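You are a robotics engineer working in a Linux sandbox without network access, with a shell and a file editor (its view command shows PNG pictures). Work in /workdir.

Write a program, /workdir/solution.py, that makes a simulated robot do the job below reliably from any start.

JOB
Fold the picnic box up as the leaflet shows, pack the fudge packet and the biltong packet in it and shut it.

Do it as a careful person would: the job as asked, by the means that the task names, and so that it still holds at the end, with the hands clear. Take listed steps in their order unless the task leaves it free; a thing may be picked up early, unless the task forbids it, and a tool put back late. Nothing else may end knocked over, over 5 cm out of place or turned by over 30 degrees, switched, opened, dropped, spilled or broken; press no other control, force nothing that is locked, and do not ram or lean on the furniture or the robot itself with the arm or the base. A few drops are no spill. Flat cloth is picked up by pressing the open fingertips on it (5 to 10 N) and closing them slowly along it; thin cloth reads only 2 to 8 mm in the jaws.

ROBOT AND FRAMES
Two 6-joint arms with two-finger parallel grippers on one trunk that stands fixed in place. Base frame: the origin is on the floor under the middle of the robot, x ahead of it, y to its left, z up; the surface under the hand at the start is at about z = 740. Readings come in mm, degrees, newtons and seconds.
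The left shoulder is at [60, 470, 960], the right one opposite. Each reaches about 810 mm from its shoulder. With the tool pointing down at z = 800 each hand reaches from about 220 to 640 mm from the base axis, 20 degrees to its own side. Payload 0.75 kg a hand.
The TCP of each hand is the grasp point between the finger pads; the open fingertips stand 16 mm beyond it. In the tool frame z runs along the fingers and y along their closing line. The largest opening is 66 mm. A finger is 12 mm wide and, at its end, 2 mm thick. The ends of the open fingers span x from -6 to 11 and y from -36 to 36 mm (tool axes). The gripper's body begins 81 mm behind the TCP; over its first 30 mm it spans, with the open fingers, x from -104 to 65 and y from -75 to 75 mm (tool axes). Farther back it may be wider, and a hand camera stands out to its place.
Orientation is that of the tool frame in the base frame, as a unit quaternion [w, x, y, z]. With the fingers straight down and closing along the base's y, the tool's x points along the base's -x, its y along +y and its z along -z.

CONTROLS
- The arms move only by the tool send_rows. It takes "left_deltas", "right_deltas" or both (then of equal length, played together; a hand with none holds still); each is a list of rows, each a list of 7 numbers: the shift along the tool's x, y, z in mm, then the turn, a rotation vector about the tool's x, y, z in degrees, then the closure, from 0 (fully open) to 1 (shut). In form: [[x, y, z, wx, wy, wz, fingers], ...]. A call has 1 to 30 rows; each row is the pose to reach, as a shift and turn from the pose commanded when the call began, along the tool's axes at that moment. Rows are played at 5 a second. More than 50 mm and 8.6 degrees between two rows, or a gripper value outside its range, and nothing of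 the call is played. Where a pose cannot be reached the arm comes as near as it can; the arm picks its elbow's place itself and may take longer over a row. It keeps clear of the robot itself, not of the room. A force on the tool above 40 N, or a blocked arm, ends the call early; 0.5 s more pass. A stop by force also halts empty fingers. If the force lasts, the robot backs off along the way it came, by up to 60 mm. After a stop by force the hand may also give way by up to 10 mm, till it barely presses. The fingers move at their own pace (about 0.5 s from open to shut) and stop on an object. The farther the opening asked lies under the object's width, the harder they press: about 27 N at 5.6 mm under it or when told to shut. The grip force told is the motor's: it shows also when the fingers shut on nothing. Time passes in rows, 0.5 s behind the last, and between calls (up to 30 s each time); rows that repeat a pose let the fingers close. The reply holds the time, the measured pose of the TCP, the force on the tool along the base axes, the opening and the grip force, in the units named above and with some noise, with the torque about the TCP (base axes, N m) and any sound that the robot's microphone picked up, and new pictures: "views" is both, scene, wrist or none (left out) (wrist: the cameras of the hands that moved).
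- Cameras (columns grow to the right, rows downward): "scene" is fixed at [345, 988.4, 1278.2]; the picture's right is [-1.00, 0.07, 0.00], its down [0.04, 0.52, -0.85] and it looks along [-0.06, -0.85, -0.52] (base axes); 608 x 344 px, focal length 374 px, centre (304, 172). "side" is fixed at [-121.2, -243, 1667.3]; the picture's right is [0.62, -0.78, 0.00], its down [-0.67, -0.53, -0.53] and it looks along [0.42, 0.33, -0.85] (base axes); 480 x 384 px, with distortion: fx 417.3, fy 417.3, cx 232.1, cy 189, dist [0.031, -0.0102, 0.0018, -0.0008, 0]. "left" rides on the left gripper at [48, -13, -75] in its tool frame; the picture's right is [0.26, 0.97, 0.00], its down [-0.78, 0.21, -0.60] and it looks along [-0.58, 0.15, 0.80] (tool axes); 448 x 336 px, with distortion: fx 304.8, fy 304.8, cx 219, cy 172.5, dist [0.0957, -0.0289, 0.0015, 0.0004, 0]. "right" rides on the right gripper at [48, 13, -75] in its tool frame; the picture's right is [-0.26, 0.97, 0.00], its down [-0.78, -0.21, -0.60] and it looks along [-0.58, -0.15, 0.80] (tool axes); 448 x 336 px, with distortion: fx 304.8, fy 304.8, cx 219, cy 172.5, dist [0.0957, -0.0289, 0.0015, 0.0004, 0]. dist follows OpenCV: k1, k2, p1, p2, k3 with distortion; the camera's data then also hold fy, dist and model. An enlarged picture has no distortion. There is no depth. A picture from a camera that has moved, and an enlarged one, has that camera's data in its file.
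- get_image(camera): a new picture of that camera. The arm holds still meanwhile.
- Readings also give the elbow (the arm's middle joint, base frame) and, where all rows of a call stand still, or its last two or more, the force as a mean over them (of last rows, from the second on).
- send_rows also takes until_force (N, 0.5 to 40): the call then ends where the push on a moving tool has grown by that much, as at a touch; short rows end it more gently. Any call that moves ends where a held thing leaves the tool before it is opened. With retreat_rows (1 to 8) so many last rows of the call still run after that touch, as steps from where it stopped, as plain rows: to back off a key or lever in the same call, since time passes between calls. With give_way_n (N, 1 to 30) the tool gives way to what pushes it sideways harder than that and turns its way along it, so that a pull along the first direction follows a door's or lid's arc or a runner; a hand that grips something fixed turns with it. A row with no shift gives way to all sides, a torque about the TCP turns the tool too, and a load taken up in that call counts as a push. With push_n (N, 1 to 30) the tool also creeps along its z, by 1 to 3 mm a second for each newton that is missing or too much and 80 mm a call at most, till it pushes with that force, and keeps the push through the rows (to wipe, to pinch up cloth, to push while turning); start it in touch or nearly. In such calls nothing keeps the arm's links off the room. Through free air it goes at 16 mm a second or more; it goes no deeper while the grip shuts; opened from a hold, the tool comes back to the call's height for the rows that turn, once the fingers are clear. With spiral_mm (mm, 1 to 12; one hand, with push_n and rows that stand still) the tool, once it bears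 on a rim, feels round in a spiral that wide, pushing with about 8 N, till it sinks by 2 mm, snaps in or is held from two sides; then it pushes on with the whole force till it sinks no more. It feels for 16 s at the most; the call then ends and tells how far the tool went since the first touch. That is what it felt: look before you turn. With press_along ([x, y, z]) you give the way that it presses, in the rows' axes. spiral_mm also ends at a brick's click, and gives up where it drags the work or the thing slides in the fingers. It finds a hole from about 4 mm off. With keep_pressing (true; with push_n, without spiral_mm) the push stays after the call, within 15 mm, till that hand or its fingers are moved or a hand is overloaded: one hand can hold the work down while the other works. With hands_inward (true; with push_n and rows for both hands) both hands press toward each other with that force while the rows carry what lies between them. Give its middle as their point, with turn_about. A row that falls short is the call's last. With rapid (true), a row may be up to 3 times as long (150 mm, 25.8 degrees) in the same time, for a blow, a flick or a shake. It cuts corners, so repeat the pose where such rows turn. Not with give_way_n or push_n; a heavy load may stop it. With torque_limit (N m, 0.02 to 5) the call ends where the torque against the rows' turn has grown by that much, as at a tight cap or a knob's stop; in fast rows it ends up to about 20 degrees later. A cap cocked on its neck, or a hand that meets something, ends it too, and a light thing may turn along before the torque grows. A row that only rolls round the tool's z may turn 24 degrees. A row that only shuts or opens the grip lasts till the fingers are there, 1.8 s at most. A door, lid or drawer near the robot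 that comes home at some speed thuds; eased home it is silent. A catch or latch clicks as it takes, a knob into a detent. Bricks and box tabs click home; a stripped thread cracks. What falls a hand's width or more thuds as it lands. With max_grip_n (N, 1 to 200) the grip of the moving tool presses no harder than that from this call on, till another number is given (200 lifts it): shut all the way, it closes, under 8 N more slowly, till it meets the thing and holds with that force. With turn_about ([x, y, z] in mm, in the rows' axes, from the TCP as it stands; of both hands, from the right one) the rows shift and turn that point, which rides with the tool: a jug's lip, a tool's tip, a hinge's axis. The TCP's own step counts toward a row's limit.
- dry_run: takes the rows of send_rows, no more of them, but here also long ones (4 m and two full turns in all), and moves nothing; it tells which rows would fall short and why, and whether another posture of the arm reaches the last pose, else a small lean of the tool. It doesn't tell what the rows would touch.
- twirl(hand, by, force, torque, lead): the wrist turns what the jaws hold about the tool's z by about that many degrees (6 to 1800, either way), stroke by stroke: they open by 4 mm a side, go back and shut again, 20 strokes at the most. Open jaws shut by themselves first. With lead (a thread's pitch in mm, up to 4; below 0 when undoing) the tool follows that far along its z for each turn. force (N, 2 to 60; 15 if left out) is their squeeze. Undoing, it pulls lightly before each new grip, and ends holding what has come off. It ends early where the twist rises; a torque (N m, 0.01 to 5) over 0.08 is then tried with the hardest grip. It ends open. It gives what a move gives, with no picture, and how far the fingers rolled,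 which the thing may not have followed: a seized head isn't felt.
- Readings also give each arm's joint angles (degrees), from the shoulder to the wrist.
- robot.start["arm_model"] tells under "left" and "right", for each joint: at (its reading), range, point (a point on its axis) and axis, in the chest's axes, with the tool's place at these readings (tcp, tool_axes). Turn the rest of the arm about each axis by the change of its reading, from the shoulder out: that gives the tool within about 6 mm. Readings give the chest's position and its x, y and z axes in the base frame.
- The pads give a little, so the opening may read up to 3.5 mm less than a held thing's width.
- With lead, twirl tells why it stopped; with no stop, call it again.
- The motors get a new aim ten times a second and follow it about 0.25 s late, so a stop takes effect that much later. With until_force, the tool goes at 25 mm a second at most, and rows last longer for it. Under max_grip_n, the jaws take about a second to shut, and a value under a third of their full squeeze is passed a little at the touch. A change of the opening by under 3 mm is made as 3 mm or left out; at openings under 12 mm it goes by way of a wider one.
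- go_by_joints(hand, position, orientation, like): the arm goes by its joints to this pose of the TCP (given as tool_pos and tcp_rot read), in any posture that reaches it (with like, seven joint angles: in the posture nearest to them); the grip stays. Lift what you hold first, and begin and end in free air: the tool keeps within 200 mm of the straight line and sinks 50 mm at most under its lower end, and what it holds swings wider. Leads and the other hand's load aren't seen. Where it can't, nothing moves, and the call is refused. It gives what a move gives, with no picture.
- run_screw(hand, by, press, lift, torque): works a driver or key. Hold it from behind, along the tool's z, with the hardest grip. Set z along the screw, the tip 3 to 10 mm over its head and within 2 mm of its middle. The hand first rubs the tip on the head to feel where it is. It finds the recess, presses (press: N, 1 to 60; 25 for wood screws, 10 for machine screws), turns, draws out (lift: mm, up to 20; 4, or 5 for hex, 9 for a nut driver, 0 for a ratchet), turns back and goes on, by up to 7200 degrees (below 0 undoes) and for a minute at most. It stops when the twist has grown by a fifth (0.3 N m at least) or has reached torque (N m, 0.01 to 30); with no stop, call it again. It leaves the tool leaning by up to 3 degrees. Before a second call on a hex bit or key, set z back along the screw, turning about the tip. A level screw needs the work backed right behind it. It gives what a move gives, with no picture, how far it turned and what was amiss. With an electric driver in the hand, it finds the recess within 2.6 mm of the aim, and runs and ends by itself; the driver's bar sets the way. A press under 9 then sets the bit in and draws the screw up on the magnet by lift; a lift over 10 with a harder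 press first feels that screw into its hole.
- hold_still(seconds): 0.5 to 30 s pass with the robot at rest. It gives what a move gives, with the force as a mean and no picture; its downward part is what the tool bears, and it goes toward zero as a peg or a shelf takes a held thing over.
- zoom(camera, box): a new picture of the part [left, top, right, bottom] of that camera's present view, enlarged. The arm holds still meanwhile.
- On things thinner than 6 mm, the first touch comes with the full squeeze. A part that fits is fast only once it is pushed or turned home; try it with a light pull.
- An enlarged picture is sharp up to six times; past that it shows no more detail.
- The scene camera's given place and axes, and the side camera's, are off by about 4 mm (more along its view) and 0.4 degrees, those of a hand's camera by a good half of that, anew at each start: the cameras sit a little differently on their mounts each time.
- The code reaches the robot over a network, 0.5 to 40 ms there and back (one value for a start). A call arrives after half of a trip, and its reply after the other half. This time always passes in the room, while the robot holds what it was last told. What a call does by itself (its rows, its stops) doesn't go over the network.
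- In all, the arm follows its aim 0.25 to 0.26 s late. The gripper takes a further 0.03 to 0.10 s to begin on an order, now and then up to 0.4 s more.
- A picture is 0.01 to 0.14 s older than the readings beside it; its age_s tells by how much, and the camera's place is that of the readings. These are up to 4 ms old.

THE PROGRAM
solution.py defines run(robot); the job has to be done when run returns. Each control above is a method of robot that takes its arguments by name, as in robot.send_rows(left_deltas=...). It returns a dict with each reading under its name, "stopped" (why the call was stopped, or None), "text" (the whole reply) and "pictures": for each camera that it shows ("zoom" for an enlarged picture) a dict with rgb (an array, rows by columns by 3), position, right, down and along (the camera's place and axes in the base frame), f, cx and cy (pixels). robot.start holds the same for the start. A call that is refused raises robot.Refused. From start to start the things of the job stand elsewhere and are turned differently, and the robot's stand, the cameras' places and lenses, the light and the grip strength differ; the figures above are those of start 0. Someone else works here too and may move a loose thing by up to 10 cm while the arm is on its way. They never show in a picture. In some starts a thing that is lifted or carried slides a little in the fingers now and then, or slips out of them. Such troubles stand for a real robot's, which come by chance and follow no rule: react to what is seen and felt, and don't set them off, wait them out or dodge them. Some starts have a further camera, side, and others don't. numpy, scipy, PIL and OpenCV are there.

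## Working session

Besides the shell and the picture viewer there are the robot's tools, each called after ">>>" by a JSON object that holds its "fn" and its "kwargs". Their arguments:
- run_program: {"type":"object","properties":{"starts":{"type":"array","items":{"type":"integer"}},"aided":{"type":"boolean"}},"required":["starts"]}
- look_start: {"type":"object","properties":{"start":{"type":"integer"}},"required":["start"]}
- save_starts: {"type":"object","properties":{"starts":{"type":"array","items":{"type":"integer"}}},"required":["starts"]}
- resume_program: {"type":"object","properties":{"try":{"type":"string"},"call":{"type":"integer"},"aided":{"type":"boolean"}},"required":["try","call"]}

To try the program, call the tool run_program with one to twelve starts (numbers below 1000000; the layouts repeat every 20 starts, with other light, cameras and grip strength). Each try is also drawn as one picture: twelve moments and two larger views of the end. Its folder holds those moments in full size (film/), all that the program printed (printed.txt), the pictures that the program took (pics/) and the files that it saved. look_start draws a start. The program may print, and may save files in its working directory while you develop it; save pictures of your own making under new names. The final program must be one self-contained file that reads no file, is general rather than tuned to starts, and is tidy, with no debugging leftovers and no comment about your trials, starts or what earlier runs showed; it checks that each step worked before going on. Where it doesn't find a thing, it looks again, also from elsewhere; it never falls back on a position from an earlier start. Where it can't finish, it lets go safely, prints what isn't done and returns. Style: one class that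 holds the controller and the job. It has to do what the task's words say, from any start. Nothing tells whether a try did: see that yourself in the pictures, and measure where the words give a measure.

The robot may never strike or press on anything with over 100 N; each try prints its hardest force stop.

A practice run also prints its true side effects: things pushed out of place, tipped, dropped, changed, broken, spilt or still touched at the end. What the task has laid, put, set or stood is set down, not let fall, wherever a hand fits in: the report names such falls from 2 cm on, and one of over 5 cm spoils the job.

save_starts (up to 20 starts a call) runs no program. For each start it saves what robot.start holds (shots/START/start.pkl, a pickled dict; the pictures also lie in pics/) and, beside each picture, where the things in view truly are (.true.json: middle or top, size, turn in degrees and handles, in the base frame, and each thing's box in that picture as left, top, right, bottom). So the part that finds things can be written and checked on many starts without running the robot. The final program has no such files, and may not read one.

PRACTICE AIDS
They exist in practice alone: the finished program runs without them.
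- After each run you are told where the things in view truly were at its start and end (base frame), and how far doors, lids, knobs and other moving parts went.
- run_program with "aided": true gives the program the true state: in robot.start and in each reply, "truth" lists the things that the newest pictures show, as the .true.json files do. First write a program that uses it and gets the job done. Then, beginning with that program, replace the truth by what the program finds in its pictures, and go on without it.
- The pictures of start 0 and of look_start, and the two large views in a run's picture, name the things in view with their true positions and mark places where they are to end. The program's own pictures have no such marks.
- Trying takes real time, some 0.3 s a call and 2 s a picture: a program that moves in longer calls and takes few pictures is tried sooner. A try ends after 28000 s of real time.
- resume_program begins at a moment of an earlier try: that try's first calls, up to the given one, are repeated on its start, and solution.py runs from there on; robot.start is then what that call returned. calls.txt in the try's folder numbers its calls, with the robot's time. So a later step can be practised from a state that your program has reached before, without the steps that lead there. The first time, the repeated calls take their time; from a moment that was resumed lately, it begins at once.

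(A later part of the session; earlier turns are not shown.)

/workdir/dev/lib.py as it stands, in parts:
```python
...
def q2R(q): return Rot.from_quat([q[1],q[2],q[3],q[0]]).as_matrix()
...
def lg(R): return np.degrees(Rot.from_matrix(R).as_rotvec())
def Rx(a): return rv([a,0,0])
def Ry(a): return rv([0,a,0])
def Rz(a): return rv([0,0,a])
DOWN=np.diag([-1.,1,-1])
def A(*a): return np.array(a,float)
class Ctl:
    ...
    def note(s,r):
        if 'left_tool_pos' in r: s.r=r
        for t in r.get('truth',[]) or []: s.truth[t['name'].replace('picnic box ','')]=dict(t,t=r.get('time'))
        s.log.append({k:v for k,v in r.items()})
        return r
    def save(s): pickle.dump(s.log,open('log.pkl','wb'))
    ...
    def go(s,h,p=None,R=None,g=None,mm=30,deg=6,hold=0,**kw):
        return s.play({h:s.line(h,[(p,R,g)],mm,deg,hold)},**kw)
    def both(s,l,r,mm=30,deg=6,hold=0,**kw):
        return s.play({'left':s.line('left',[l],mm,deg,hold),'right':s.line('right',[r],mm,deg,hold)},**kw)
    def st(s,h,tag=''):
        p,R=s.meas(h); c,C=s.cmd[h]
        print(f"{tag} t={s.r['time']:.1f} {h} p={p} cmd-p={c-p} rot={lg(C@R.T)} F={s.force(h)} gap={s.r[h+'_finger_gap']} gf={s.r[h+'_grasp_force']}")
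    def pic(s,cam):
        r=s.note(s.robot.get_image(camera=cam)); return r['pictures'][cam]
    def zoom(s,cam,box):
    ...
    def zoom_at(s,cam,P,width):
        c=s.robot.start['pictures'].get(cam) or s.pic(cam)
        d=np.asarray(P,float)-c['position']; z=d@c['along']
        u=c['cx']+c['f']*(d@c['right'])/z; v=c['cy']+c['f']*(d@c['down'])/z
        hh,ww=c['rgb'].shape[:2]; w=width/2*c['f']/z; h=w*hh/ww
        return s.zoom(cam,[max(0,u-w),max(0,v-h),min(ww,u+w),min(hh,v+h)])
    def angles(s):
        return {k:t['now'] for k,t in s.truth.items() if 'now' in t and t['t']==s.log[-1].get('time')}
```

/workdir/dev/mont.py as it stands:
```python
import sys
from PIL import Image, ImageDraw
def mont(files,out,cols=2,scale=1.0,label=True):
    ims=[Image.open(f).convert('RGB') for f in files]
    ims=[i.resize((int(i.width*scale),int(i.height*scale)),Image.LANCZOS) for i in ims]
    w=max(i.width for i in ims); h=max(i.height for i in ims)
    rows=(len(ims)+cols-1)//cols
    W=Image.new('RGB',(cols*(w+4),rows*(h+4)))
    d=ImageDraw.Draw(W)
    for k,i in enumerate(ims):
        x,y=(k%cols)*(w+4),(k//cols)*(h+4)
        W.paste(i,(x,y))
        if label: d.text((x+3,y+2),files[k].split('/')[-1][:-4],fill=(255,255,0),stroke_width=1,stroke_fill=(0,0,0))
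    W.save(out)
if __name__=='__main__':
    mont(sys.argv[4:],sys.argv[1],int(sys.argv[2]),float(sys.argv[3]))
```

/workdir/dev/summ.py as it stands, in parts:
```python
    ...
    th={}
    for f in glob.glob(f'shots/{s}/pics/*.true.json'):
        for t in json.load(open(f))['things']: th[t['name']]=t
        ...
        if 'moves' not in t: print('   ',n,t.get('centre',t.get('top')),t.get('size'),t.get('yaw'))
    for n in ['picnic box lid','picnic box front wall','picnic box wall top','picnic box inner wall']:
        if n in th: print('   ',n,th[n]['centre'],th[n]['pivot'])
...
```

```bash
cd /workdir; ls runs/003_start6/pics/*.png; python3 dev/mont.py dev/m.png 4 0.9 runs/003_start6/pics/0{01,02,03,04,05,06,07,08,09,10,11,12}_zoom.png;  python3 dev/mont.py dev/m2.png 2 1.2 $(ls runs/003_start6/pics/*.png | tail -6)
```

```text
runs/003_start6/pics/000_left.png
runs/003_start6/pics/000_right.png
runs/003_start6/pics/000_scene.png
runs/003_start6/pics/000_side.png
runs/003_start6/pics/002_zoom.png
runs/003_start6/pics/003_zoom.png
runs/003_start6/pics/004_zoom.png
runs/003_start6/pics/005_zoom.png
runs/003_start6/pics/006_zoom.png
runs/003_start6/pics/007_zoom.png
runs/003_start6/pics/008_zoom.png
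runs/003_start6/pics/009_zoom.png
runs/003_start6/pics/010_zoom.png
runs/003_start6/pics/011_zoom.png
runs/003_start6/pics/012_zoom.png
runs/003_start6/pics/015_zoom.png
runs/003_start6/pics/016_zoom.png
runs/003_start6/pics/018_zoom.png
runs/003_start6/pics/019_zoom.png
runs/003_start6/pics/022_zoom.png
runs/003_start6/pics/023_right.png
runs/003_start6/pics/025_zoom.pngTraceback (most recent call last):
  File "/workdir/dev/mont.py", line 16, in <module>
    mont(sys.argv[4:],sys.argv[1],int(sys.argv[2]),float(sys.argv[3]))
    ~~~~^^^^^^^^^^^^^^^^^^^^^^^^^^^^^^^^^^^^^^^^^^^^^^^^^^^^^^^^^^^^^^
  File "/workdir/dev/mont.py", line 4, in mont
    ims=[Image.open(f).convert('RGB') for f in files]
         ~~~~~~~~~~^^^
    fp = builtins.open(filename, "rb")
FileNotFoundError: [Errno 2] No such file or directory: 'runs/003_start6/pics/001_zoom.png'
```

View /workdir/dev/m2.png

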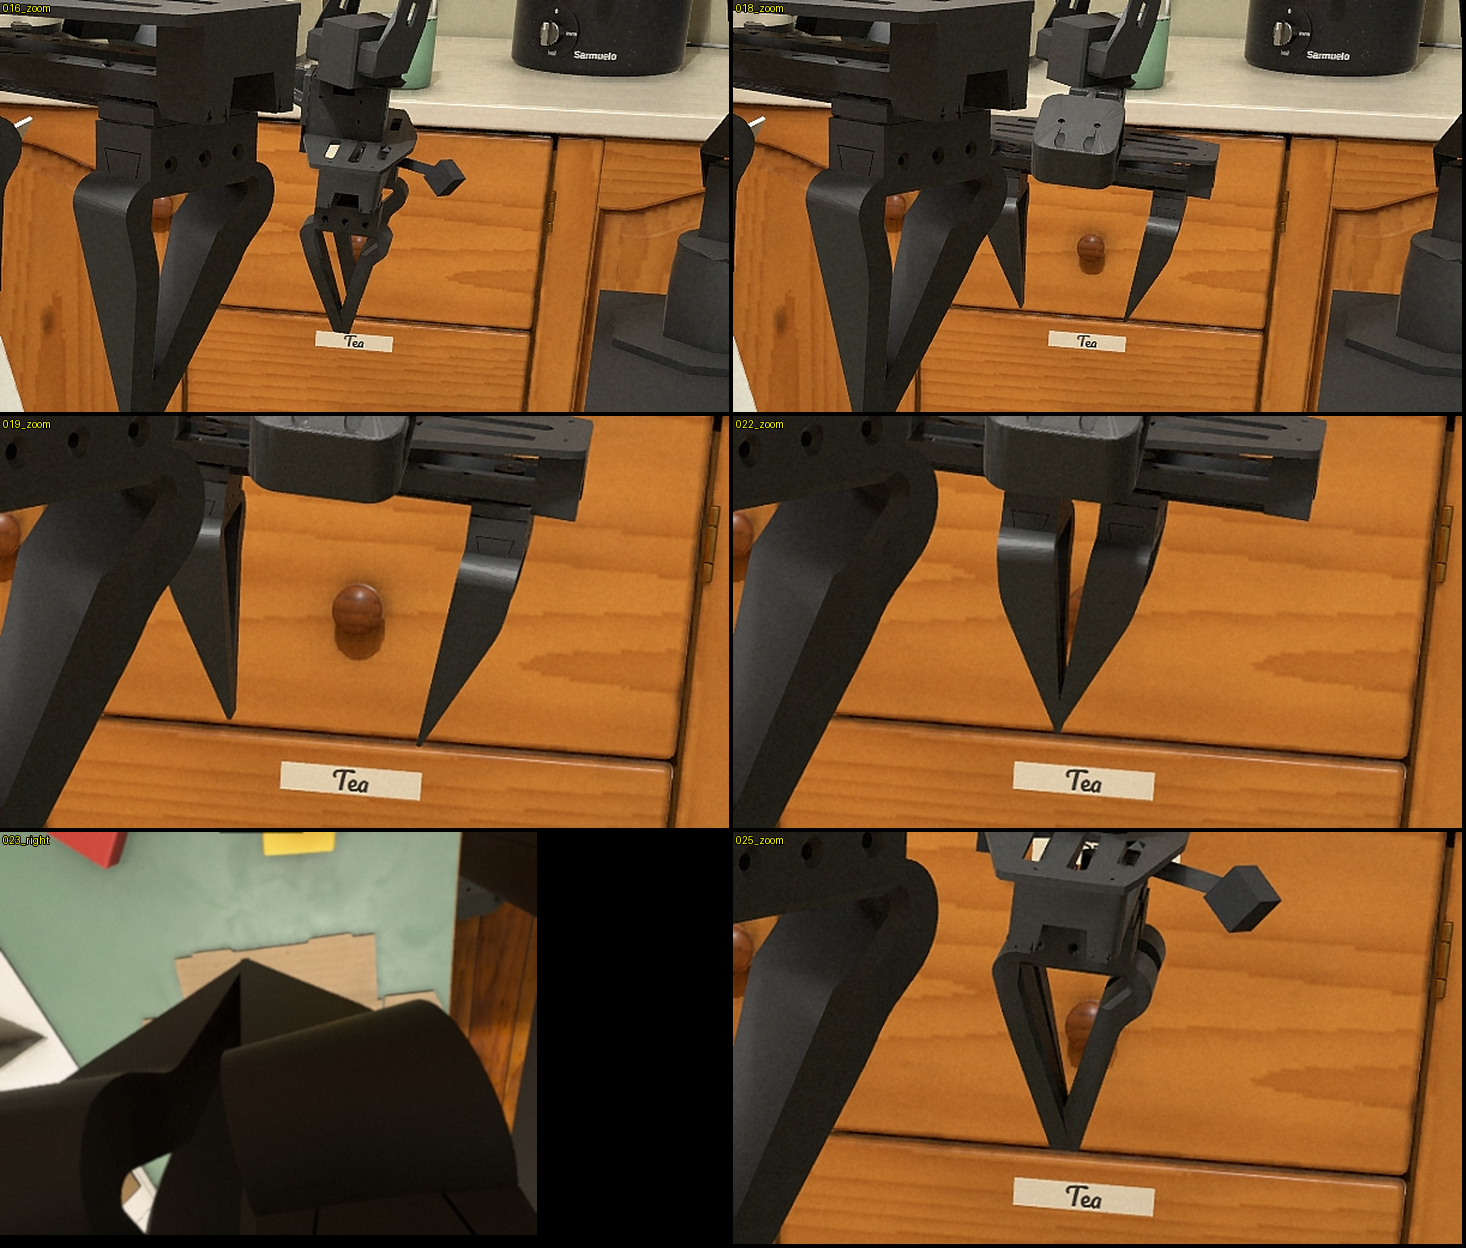

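```bash
cd /workdir; cat > dev/geo.py <<'E'
import pickle, json, glob, numpy as np, cv2, sys
sys.path.insert(0,'dev')
from lib import *
# average truth in box frame
acc={}
for s in range(20):
    th={}
    for f in glob.glob(f'shots/{s}/pics/*.true.json'):
        for t in json.load(open(f))['things']: th[t['name']]=t
    B=A(*th['picnic box']['centre'])
    ds=[]
    for n,sg in (('picnic box lid',1),('picnic box lid flap',1),('picnic box inner wall',-1),('picnic box front wall',-1)):
        if n in th: ds.append(sg*(A(*th[n]['centre'])-B))
    d=np.sum(ds,0); yaw=np.degrees(np.arctan2(-d[0],d[1])); Q=Rz(yaw)
    if s==6: B6,Q6=B,Q; print(yaw)
    for n,t in th.items():
        if n.startswith('picnic box ') and 'leaflet' not in n:
            for k in ('centre','pivot','top'):
                if k in t: acc.setdefault((n,k),[]).append(Q.T@(A(*t[k])-B))
            if 'handles' in t: acc.setdefault((n,'h'),[]).append(Q.T@(A(*t['handles'][0])-B))
            if 'axis' in t: acc.setdefault((n,'axis'),[]).append(Q.T@(A(*t['axis'])))
for k in sorted(acc): print(k,np.mean(acc[k],0),len(acc[k]))
log=pickle.load(open('runs/003_start6/log.pkl','rb'))
zs=[r['pictures']['zoom'] for r in log if 'zoom' in r.get('pictures',{})][:11]
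S=3
us=np.arange(-160,160,1/S); vs=np.arange(-220,380,1/S)
U,V=np.meshgrid(us,vs,indexing='ij')
P=B6+np.stack([U,V,0*U+2],-1)@Q6.T
out=np.zeros(U.shape+(3,),np.uint8); best=np.zeros(U.shape)
for i,c in enumerate(zs):
    d=P-c['position']; z=d@c['along']
    x=c['cx']+c['f']*(d@c['right'])/z; y=c['cy']+c['f']*(d@c['down'])/z
    h,w=c['rgb'].shape[:2]
    m=np.minimum(np.minimum(x,w-x),np.minimum(y,h-y))*(1 if i else 0.01)
    im=cv2.remap(c['rgb'],(x-.5).astype('f'),(y-.5).astype('f'),cv2.INTER_CUBIC)
    sel=m>best; out[sel]=im[sel]; best[sel]=m[sel]
cv2.imwrite('dev/blank_raw.png',out[...,::-1])
for u in range(-160,160,20):
    cv2.putText(out,str(u),(0,(u+160)*S+4),0,0.4,(0,0,255))
    for v in range(-220,380,20): cv2.circle(out,((v+220)*S,(u+160)*S),1,(0,0,255),-1)
for v in range(-220,380,20): cv2.putText(out,str(v),((v+220)*S-10,12),0,0.4,(0,0,255))
cv2.imwrite('dev/blank.png',out[...,::-1])
E
python3 dev/geo.py
```

```text
-4.240407108541993
('picnic box back wall', 'axis') [ 1. -0.  0.] 20
('picnic box back wall', 'centre') [  0.2 118.5   0. ] 20
('picnic box back wall', 'pivot') [ 0.3 91.7  0. ] 20
('picnic box front wall', 'axis') [-1.  0.  0.] 20
('picnic box front wall', 'centre') [   0.  -118.2    0. ] 20
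('picnic box front wall', 'pivot') [  0.1 -91.5   0. ] 20
('picnic box inner wall', 'axis') [-1.  0.  0.] 18
('picnic box inner wall', 'centre') [   0.1 -177.5    0. ] 18
('picnic box inner wall', 'h') [   0.1 -195.7    0.1] 18
('picnic box inner wall', 'pivot') [   0.2 -151.3    0. ] 18
('picnic box inside', 'top') [0.3 1.9 2. ] 20
('picnic box left back ear', 'axis') [ 1. -0.  0.] 18
('picnic box left back ear', 'centre') [-112.9  117.7    0. ] 18
('picnic box left back ear', 'h') [-102.4  140.3    0. ] 18
('picnic box left back ear', 'pivot') [-113.7   88.2    0. ] 18
('picnic box left front ear', 'axis') [-1.  0.  0.] 18
('picnic box left front ear', 'centre') [-113.1 -117.4    0. ] 18
('picnic box left front ear', 'h') [-102.3 -140.1    0. ] 18
('picnic box left front ear', 'pivot') [-113.6  -88.     0. ] 18
('picnic box left lid wing', 'axis') [-0.  1.  0.] 8
('picnic box left lid wing', 'centre') [-102.8  234.9    0. ] 8
('picnic box left lid wing', 'h') [-118.9  247.3    0. ] 8
('picnic box left lid wing', 'pivot') [-82.1 231.5   0. ] 8
('picnic box left side', 'axis') [0. 1. 0.] 16
('picnic box left side', 'centre') [-113.1    0.1    0. ] 16
('picnic box left side', 'pivot') [-86.5   0.1   0. ] 16
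('picnic box lid', 'axis') [ 1. -0.  0.] 17
('picnic box lid', 'centre') [  0.1 231.5   0. ] 17
('picnic box lid', 'pivot') [  0.  144.7   0. ] 17
('picnic box lid flap', 'axis') [ 1. -0.  0.] 1
('picnic box lid flap', 'centre') [  0.4 340.1   0. ] 1
('picnic box lid flap', 'h') [ -0.  355.1   0. ] 1
('picnic box lid flap', 'pivot') [ -0.1 318.1   0. ] 1
('picnic box right back ear', 'axis') [ 1. -0.  0.] 20
('picnic box right back ear', 'centre') [113.  117.6   0. ] 20
('picnic box right back ear', 'h') [108.8 140.2   0.1] 20
('picnic box right back ear', 'pivot') [113.8  88.2   0. ] 20
('picnic box right front ear', 'axis') [-1.  0.  0.] 17
('picnic box right front ear', 'centre') [ 113.2 -117.5    0. ] 17
('picnic box right front ear', 'h') [ 108.9 -140.2    0. ] 17
('picnic box right front ear', 'pivot') [113.8 -88.1   0. ] 17
('picnic box right lid wing', 'axis') [-0. -1.  0.] 10
('picnic box right lid wing', 'centre') [103.2 234.9   0. ] 10
('picnic box right lid wing', 'h') [119.3 247.3   0. ] 10
('picnic box right lid wing', 'pivot') [ 82.3 231.3   0. ] 10
('picnic box right side', 'axis') [-0. -1.  0.] 19
('picnic box right side', 'centre') [113.2   0.1   0. ] 19
('picnic box right side', 'pivot') [86.5  0.   0. ] 19
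('picnic box wall top', 'axis') [-1.  0.  0.] 20
('picnic box wall top', 'centre') [   0.1 -148.     0. ] 20
('picnic box wall top', 'pivot') [  -0.1 -144.5    0. ] 20
```

View /workdir/dev/blank.png

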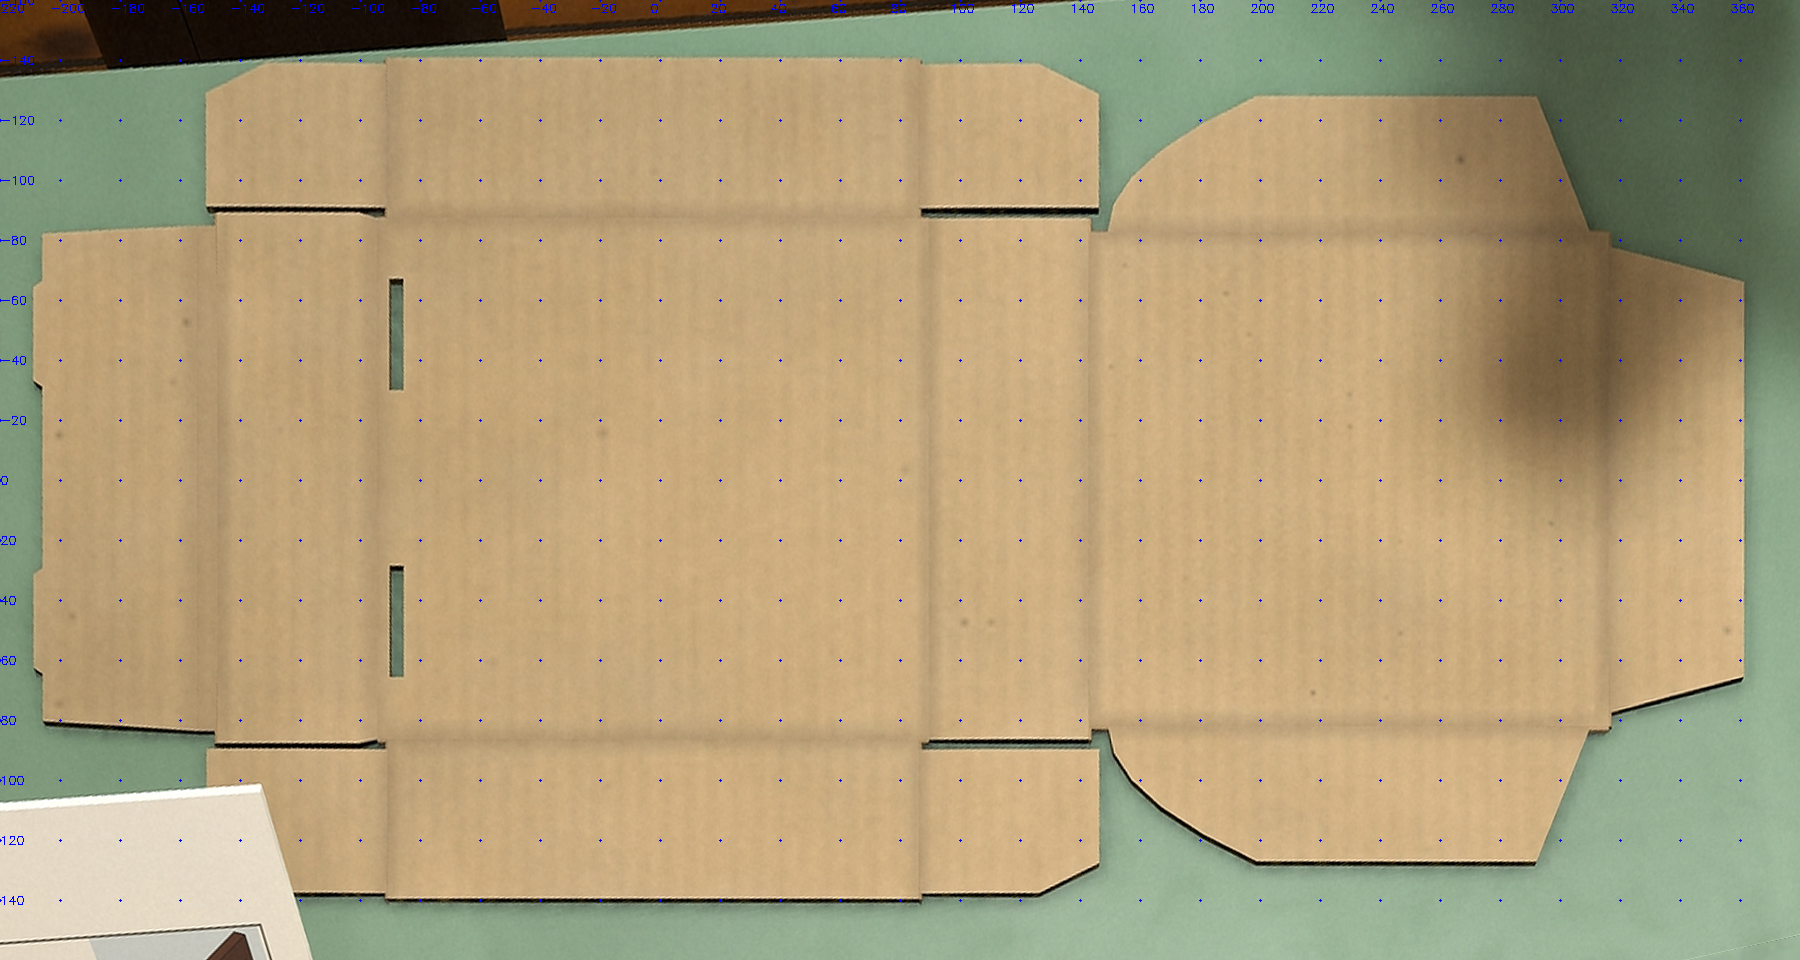

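```bash
cd /workdir; cat > dev/e2.py <<'E'
def run(robot):
    c=Ctl(robot)
    b=c.truth['picnic box']; B=A(*b['centre']); B[2]=740; Q=Rz(3.4)
    W=lambda u,v,z: B+Q@A(u,v,z)
    def look(tag):
        c.zoom_at('scene',W(60,0,50),420)
        print(tag,{k:v for k,v in c.angles().items() if abs(v)>0.5},c.truth['picnic box']['centre'],c.truth['picnic box']['yaw'],c.truth['picnic box']['tilt'])
    RR=Rx(35)@DOWN
    tipR=A(2,0,16)
    RL=Q@Ry(15)@Rz(90)@DOWN
    sg=np.sign((RL@A(0,1,0))[0]); tipL=A(2,33*sg,16)
    c.both((W(155,50,60)-RL@tipL,RL,0),(W(0,-60,50)-RR@tipR,RR,1))
    for h in H: c.st(h)
    c.pic('left')
    for z in (20,10,5,2,0,-2,-4,-6,-8):
        c.both((W(155,50,z)-RL@tipL,),(W(0,-60,z)-RR@tipR,),hold=2)
        for h in H: c.st(h,f'z={z}')
    look('down')
    c.go('left',W(155,50,-3)-RL@tipL,hold=2); c.st('left')
    for u in (150,146,142,138,134):
        c.go('left',W(u,50,-3)-RL@tipL,hold=2); c.st('left',f'u={u}')
        c.pic('left')
    look('in')
    for a in (10,20,45,70):
        rr=48
        c.go('left',W(86.5+rr*np.cos(np.radians(a)),50,rr*np.sin(np.radians(a)))-RL@tipL,mm=4,hold=1); c.st('left',f'a={a}')
        look(a)
    c.save()
E
cat dev/lib.py dev/e2.py > solution.py
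```

```text
(no output)
```

>>> {"fn": "run_program", "kwargs": {"starts": [18], "aided": true}}

```text
start 18: the program ran to its end; ended at 28 s after 32 calls; force stops 0; side effects: picnic is still touched; picture: runs/004_start18/film.png
truly, at the start (base frame, mm): picnic box middle [363.0, 75.0, 741.0], turned 3.0 degrees; fudge packet middle [327.0, -161.0, 751.0], turned 175.0 degrees; picnic box inside top [363.0, 77.0, 743.0], turned 3.0 degrees; biltong packet middle [460.0, -203.0, 751.0], turned 93.0 degrees; picnic box inner wall middle [373.0, -102.0, 741.0], turned to -0.0 degrees (shut 90.0, open 0.0); picnic box back wall middle [356.0, 193.0, 741.0], turned to -0.0 degrees (shut 90.0, open 0.0); picnic box left side middle [250.0, 68.0, 741.0], turned to 0.0 degrees (shut 90.0, open 0.0); picnic box wall top middle [372.0, -73.0, 741.0], turned to -0.0 degrees (shut 90.0, open 0.0); picnic box left back ear middle [243.0, 186.0, 741.0], turned to 0.0 degrees (shut 90.0, open 0.0); picnic box right side middle [476.0, 82.0, 741.0], turned to 0.0 degrees (shut 90.0, open 0.0); picnic box front wall middle [370.0, -43.0, 741.0], turned to -0.0 degrees (shut 90.0, open 0.0); picnic box right back ear middle [469.0, 199.0, 741.0], turned to 0.0 degrees (shut 90.0, open 0.0); picnic box left front ear middle [257.0, -49.0, 741.0], turned to -0.0 degrees (shut 90.0, open 0.0); soap mould leaflet middle [626.0, -126.0, 873.0], turned 90.0 degrees; picnic box right front ear middle [483.0, -36.0, 741.0], turned to -0.0 degrees (shut 90.0, open 0.0); picnic box lid middle [349.0, 306.0, 741.0], turned to 0.0 degrees (shut 90.0, open 0.0)
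truly, at the end (base frame, mm): picnic box middle [363.0, 82.0, 741.0], turned 5.0 degrees; fudge packet middle [327.0, -161.0, 751.0], turned 175.0 degrees; picnic box inside top [362.0, 84.0, 743.0], turned 5.0 degrees; biltong packet middle [460.0, -203.0, 751.0], turned 93.0 degrees; picnic box front wall middle [374.0, -35.0, 742.0], turned to 0.0 degrees (shut 90.0, open 0.0); picnic box wall top middle [376.0, -65.0, 742.0], turned to -0.0 degrees (shut 90.0, open 0.0); picnic box right side middle [475.0, 93.0, 742.0], turned to 1.0 degrees (shut 90.0, open 0.0); picnic box right back ear middle [464.0, 210.0, 742.0], turned to 0.0 degrees (shut 90.0, open 0.0); picnic box inner wall middle [379.0, -94.0, 742.0], turned to -0.0 degrees (shut 90.0, open 0.0); picnic box back wall middle [352.0, 200.0, 741.0], turned to 0.0 degrees (shut 90.0, open 0.0); picnic box right front ear middle [486.0, -24.0, 742.0], turned to 0.0 degrees (shut 90.0, open 0.0); picnic box left front ear middle [261.0, -45.0, 742.0], turned to 0.0 degrees (shut 90.0, open 0.0); picnic box left side middle [250.0, 72.0, 742.0], turned to 0.0 degrees (shut 90.0, open 0.0); picnic box right lid wing middle [443.0, 326.0, 742.0], turned to 0.0 degrees (shut 90.0, open 0.0); picnic box lid middle [341.0, 313.0, 741.0], turned to -0.0 degrees (shut 90.0, open 0.0); picnic box left back ear middle [239.0, 189.0, 742.0], turned to 0.0 degrees (shut 90.0, open 0.0)
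truly, parts that move: picnic box inner wall turns from 90 (shut) to 0 (open) degrees: -0 at the start, -0 to -0 on the way, -0 at the end; picnic box back wall turns from 90 (shut) to 0 (open) degrees: -0 at the start, -0 to -0 on the way, 0 at the end; picnic box left side turns from 90 (shut) to 0 (open) degrees: 0 at the start, 0 to 0 on the way, 0 at the end; picnic box wall top turns from 90 (shut) to 0 (open) degrees: -0 at the start, -0 to -0 on the way, -0 at the end; picnic box left back ear turns from 90 (shut) to 0 (open) degrees: 0 at the start, 0 to 0 on the way, 0 at the end; picnic box right side turns from 90 (shut) to 0 (open) degrees: 0 at the start, 0 to 3.2 on the way, 1 at the end; picnic box front wall turns from 90 (shut) to 0 (open) degrees: -0 at the start, -0 to -0 on the way, 0 at the end; picnic box right back ear turns from 90 (shut) to 0 (open) degrees: 0 at the start, 0 to 0 on the way, 0 at the end
 t=9.8 right p=[371.3   5.  758.8] cmd-p=[-2.7  0.9 -5.7] rot=[-0.2  0.2  0.1] F=[-3.8 -4.6  5.7] gap=0.0 gf=19.8
z=-2 t=10.9 left p=[488.  130.1 769.6] cmd-p=[-1.   4.4 -7.6] rot=[ 0.5  0.5 -0.1] F=[-3.3  1.6  5.2] gap=66.0 gf=0.0
z=-2 t=10.9 right p=[372.2   6.1 758.6] cmd-p=[-3.6 -0.2 -7.5] rot=[-0.2  0.2  0.2] F=[-3.6 -5.1  8.9] gap=0.0 gf=19.6
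z=-4 t=12.1 left p=[486.9 130.6 766.2] cmd-p=[ 0.1  3.9 -6.2] rot=[ 0.4  0.2 -0.1] F=[-8.   5.2  5. ] gap=65.8 gf=0.0
z=-4 t=12.1 right p=[372.5   7.4 758.6] cmd-p=[-3.9 -1.5 -9.5] rot=[-0.4  0.2  0.1] F=[-3.6 -4.4  9.1] gap=0.0 gf=19.5
z=-6 t=13.2 left p=[487.2 130.5 766. ] cmd-p=[-0.2  4.  -8. ] rot=[ 0.4  0.2 -0.1] F=[-9.2  6.3  8. ] gap=65.5 gf=0.1
z=-6 t=13.2 right p=[373.1   8.  758.4] cmd-p=[ -4.5  -2.1 -11.3] rot=[-0.6  0.2  0.2] F=[-4.3 -6.7 10.7] gap=0.0 gf=18.9
z=-8 t=14.3 left p=[487.5 130.3 765.8] cmd-p=[-0.5  4.2 -9.8] rot=[ 0.4  0.2 -0.1] F=[-9.8  6.4  9.2] gap=65.0 gf=0.0
z=-8 t=14.3 right p=[373.4   8.8 758.1] cmd-p=[ -4.8  -2.9 -13. ] rot=[-0.7  0.4  0.2] F=[-4.  -6.8 12.6] gap=0.0 gf=19.1
down {} [365.0, 80.0, 741.0] 4.0 0
 t=15.6 left p=[487.4 130.3 766. ] cmd-p=[-0.4  4.2 -5. ] rot=[0.3 0.1 0. ] F=[-3.6  1.5  5.5] gap=65.3 gf=0.1
u=150 t=16.7 left p=[487.  130.3 765.8] cmd-p=[-5.   3.9 -4.8] rot=[ 0.7  0.6 -0.3] F=[ 5.9 -3.3  5.8] gap=65.8 gf=0.0
u=146 t=17.9 left p=[485.9 130.7 765.5] cmd-p=[-7.9  3.2 -4.5] rot=[ 0.9  1.  -0.6] F=[ 8.9 -5.6  5.1] gap=66.0 gf=0.0
u=142 t=19.1 left p=[482.6 132.6 765.4] cmd-p=[-8.6  1.1 -4.4] rot=[ 1.   1.1 -0.7] F=[ 8.2 -3.9  3.7] gap=66.0 gf=0.0
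u=138 t=20.2 left p=[479.4 134.1 765.8] cmd-p=[-9.4 -0.7 -4.8] rot=[ 0.8  1.1 -0.8] F=[ 9.  -4.3  2.8] gap=66.0 gf=0.1
u=134 t=21.4 left p=[476.2 135.1 765.5] cmd-p=[-10.2  -1.9  -4.5] rot=[ 0.7  1.  -0.9] F=[ 8.5 -4.   3.8] gap=66.0 gf=0.1
in {} [365.0, 81.0, 741.0] 4.0 0
a=10 t=22.9 left p=[471.6 137.6 766.2] cmd-p=[-5.8 -4.4  6.1] rot=[ 0.   0.1 -0.6] F=[ 8.8 -3.9 -0.9] gap=66.0 gf=0.1
10 {} [365.0, 82.0, 741.0] 4.0 0
a=20 t=24.2 left p=[469.  140.4 769.6] cmd-p=[-5.4 -7.3 10.8] rot=[-0.5 -0.4 -0.8] F=[10.  -2.5 -3.4] gap=66.0 gf=0.0
20 {'right side': 3.2} [363.0, 82.0, 742.0] 5.0 0
a=45 t=26.2 left p=[451.9 136.1 788.9] cmd-p=[ 0.6 -3.7  9. ] rot=[-0.4 -0.8  0. ] F=[ 5.4 -4.2 -2.3] gap=66.0 gf=0.0
45 {'right side': 1.0} [363.0, 82.0, 741.0] 5.0 0
a=70 t=28.2 left p=[436.2 134.4 800.6] cmd-p=[-1.2 -3.   8.5] rot=[-0.5 -0.7  0.1] F=[ 5.6 -5.  -1.6] gap=66.0 gf=0.1
70 {'right side': 1.0} [363.0, 82.0, 741.0] 5.0 0
```

```bash
cd /workdir; head -12 runs/004_start18/printed.txt; python3 dev/mont.py dev/m.png 3 0.85 $(ls runs/004_start18/pics/*.png | tail -12)
```

```text
 t=3.8 left p=[487.3 133.8 826.1] cmd-p=[-0.3  0.7 -2.1] rot=[ 0.3 -0.1  0.5] F=[-7.2  4.6  0. ] gap=66.0 gf=0.1
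 t=3.8 right p=[370.4   2.2 805. ] cmd-p=[-1.8  3.7 -1.9] rot=[ 0.4 -0.1  0.3] F=[-1.3 -3.8  1.1] gap=0.0 gf=19.2
z=20 t=5.2 left p=[489.  131.6 788. ] cmd-p=[-2.   2.9 -4. ] rot=[ 0.5  0.4 -0.4] F=[ 1.  -0.1  1.1] gap=66.0 gf=0.1
z=20 t=5.2 right p=[370.8   3.2 774.1] cmd-p=[-2.2  2.7 -1. ] rot=[ 0.4 -0.   0.5] F=[-3.1 -3.5  1.5] gap=0.0 gf=19.3
z=10 t=6.3 left p=[489.  131.4 778.8] cmd-p=[-2.   3.1 -4.8] rot=[ 0.5  0.4 -0.3] F=[ 0.3 -0.6  2.9] gap=66.0 gf=0.0
z=10 t=6.3 right p=[370.4   2.7 764.4] cmd-p=[-1.8  3.2 -1.3] rot=[ 0.4 -0.2  0.5] F=[-2.2 -2.4  1.3] gap=0.0 gf=18.9
z=5 t=7.5 left p=[487.4 131.4 774.6] cmd-p=[-0.4  3.1 -5.6] rot=[ 0.3  0.1 -0.2] F=[-6.   4.2  3.5] gap=66.0 gf=0.1
z=5 t=7.5 right p=[370.7   3.4 759.5] cmd-p=[-2.1  2.5 -1.4] rot=[0.3 0.1 0.4] F=[-1.8 -2.4  2. ] gap=0.0 gf=19.4
z=2 t=8.6 left p=[488.1 130.2 772.4] cmd-p=[-1.1  4.3 -6.4] rot=[ 0.5  0.5 -0.3] F=[ 0.4 -1.6  5.1] gap=66.0 gf=0.1
z=2 t=8.6 right p=[370.8   4.3 758.8] cmd-p=[-2.2  1.6 -3.7] rot=[0.1 0.2 0.1] F=[-3.6 -3.5  3.5] gap=0.0 gf=18.9
z=0 t=9.8 left p=[487.9 130.2 772. ] cmd-p=[-0.9  4.3 -8. ] rot=[ 0.5  0.4 -0.3] F=[-4.6  3.   4.8] gap=66.0 gf=0.0
z=0 t=9.8 right p=[371.3   5.  758.8] cmd-p=[-2.7  0.9 -5.7] rot=[-0.2  0.2  0.1] F=[-3.8 -4.6  5.7] gap=0.0 gf=19.8
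```

View /workdir/dev/m.png

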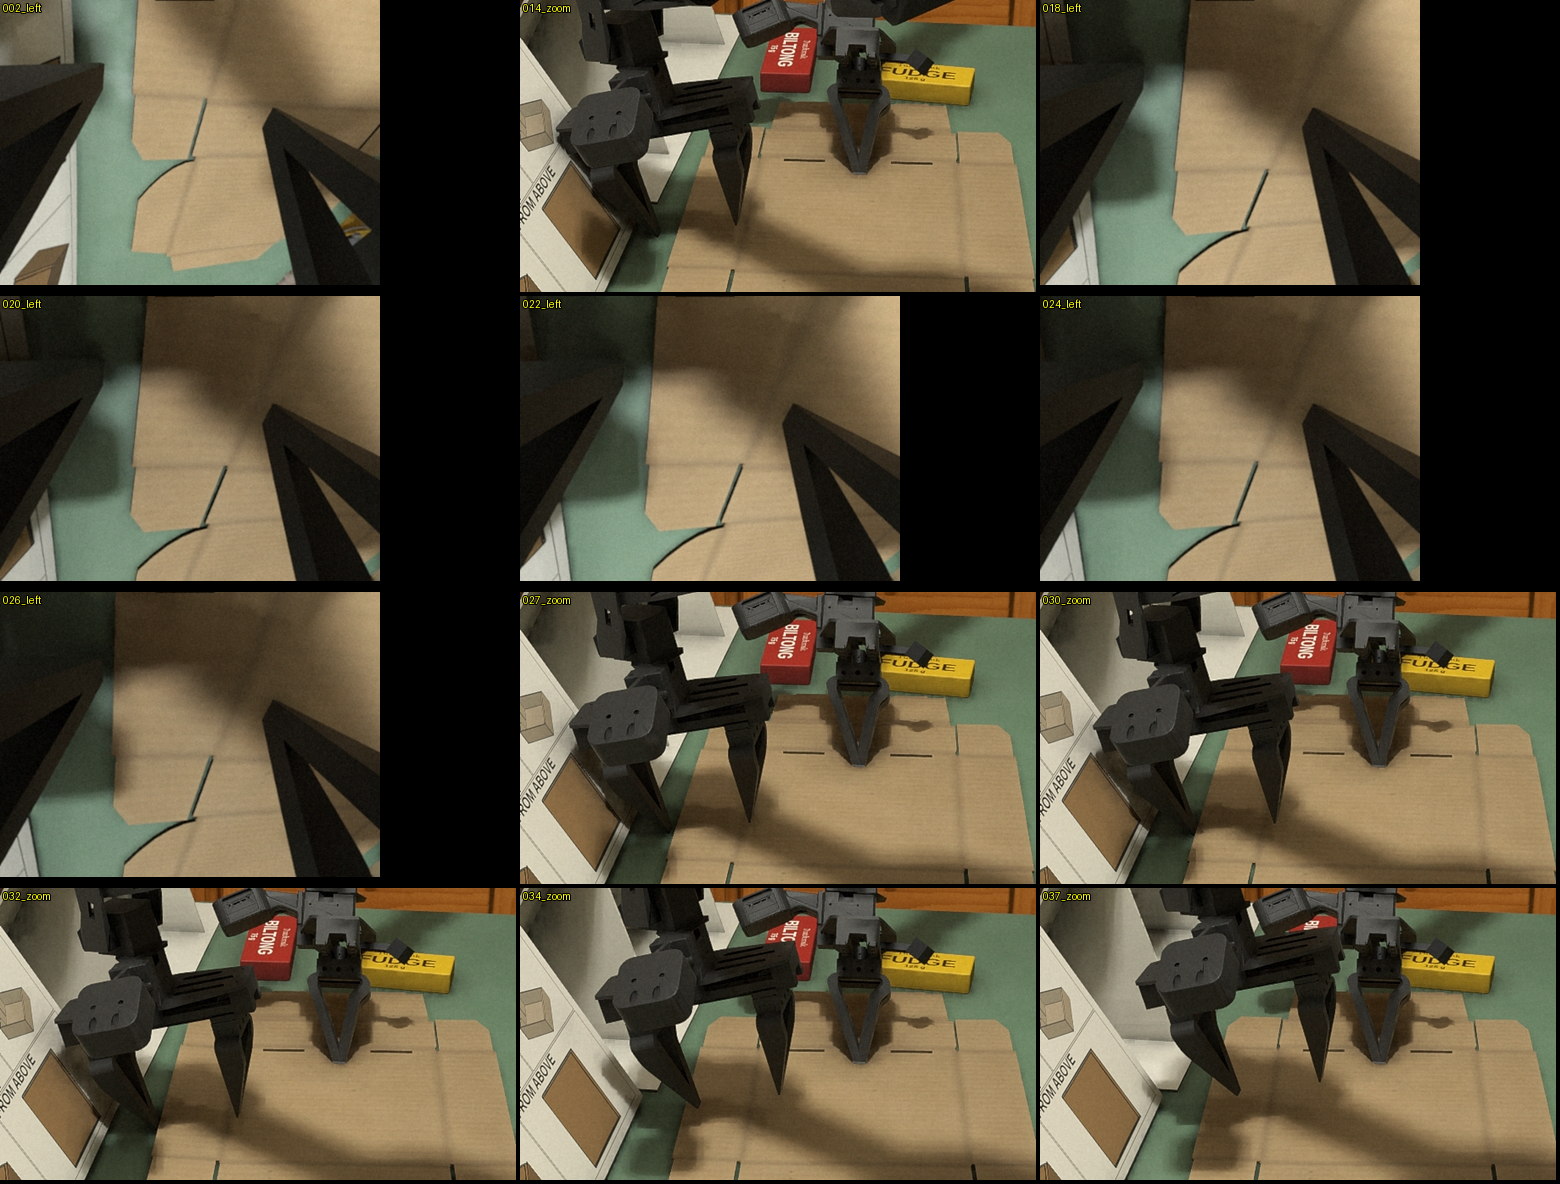

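```bash
cd /workdir; cat > dev/kin.py <<'E'
SH={'left':A(60,470,960),'right':A(60,-470,960)}
SG={'left':A(-1,1,1,-1,1,-1),'right':A(1,1,1,1,1,1)}
UP=A(60,0,300); FORE=300.; HAND=200.
def joints_of(r,h): return np.array(r[h+'_joint angles'],float)[[0,1,3,4,5,6]]*SG[h]
def fk(h,q,full=False):
    R1=Rz(q[0]); R2=R1@Ry(q[1]); e=SH[h]+R2@UP
    R3=R2@Ry(q[2]); w=e+R3@A(0,0,FORE)
    R4=R3@Rz(q[3]); R5=R4@Ry(q[4]); R6=R5@Rz(q[5])
    p=w+R6@A(0,0,HAND)
    if not full: return p,R6
    ax=[A(0,0,1),R1[:,1],R1[:,1],R3[:,2],R4[:,1],R5[:,2]]; pt=[SH[h],SH[h],e,w,w,w]
    J=np.array([np.r_[np.cross(a,p-o),a] for a,o in zip(ax,pt)]).T
    return p,R6,J,e,w
def ik(h,p,R):
    w=p-R[:,2]*HAND-SH[h]
    q0=math.degrees(math.atan2(w[1],w[0])); r=math.hypot(w[0],w[1]); d=math.hypot(r,w[2]); L=math.hypot(60,300)
    cb=(d*d-L*L-FORE*FORE)/(2*L*FORE)
    if abs(cb)>1: return None
    b=math.acos(cb); a=math.atan2(r,w[2])-math.atan2(FORE*math.sin(b),L+FORE*math.cos(b))
    off=math.atan2(60,300); q1=math.degrees(a-off); q2=math.degrees(b+off)
    M=(Rz(q0)@Ry(q1+q2)).T@R
    q4=math.degrees(math.acos(np.clip(M[2,2],-1,1)))
    q3=math.degrees(math.atan2(M[1,2],M[0,2])); q5=math.degrees(math.atan2(M[2,1],-M[2,0]))
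    return A(q0,q1,q2,q3,q4,q5)
E
cat > dev/t.py <<'E'
exec(open('dev/lib.py').read()); exec(open('dev/kin.py').read())
for run in ('003_start6','004_start18'):
  for r in pickle.load(open(f'runs/{run}/log.pkl','rb'))[::4]:
    if 'left_tool_pos' not in r: continue
    for h in H:
        q=joints_of(r,h); p,R=fk(h,q); P,RR=A(*r[h+'_tool_pos']),q2R(r[h+'_tcp_rot'])
        print(h,p-P,lg(R@RR.T),ik(h,P,RR)-q)
E
python3 dev/t.py | head -24
```

```text
left [-0.1 -0.1 -0.7] [ 0.   0.  -0.1] [ 0.  -0.1 -0.  -0.   0.1 -0. ]
right [ 0.2  0.1 -0.8] [-0.1  0.1 -0. ] [ 0.  -0.1  0.  -0.   0.  -0. ]
left [ 0.4  0.3 -0.4] [ 0.   0.1 -0. ] [ 0.  -0.2  0.1 -0.1 -0.  -0. ]
right [ 0.   0.6 -0.7] [-0.   0.   0.1] [-0.  -0.1  0.1  0.   0.1  0.1]
left [ 0.3 -0.1 -0.8] [0.  0.1 0. ] [-0.1 -0.1  0.   0.1  0.  -0. ]
right [ 0.1  0.8 -0.5] [ 0.  -0.   0.1] [-0.1 -0.1  0.1  0.   0.1  0. ]
left [ 0.1  0.2 -1.1] [-0.   0.   0.1] [-0.  -0.1 -0.1  0.   0.1  0. ]
right [ 0.7  0.5 -0.3] [ 0.  -0.1  0.1] [ 0.  -0.2  0.3  0.1 -0.1  0.1]
left [ 0.7 -0.  -0.7] [-0.  -0.1 -0. ] [-0.  -0.2  0.2 -0.   0.  -0. ]
right [ 0.3  0.3 -0.5] [ 0.1 -0.   0.1] [ 0.  -0.1  0.1 -0.1 -0.   0.2]
left [-0.1 -0.4 -0.4] [-0.1 -0.1 -0.1] [ 0.  -0.  -0.   0.   0.1 -0.1]
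right [ 0.5  0.1 -0.2] [-0.  0.  0.] [ 0.1 -0.1  0.2  0.1 -0.1 -0.1]
left [ 0.3 -0.5 -0.5] [-0.1 -0.  -0.1] [ 0.  -0.2  0.2  0.  -0.  -0.1]
right [-0.3  0.6 -0.8] [-0.   0.   0.1] [-0.  -0.2  0.2 -0.  -0.1  0.1]
```

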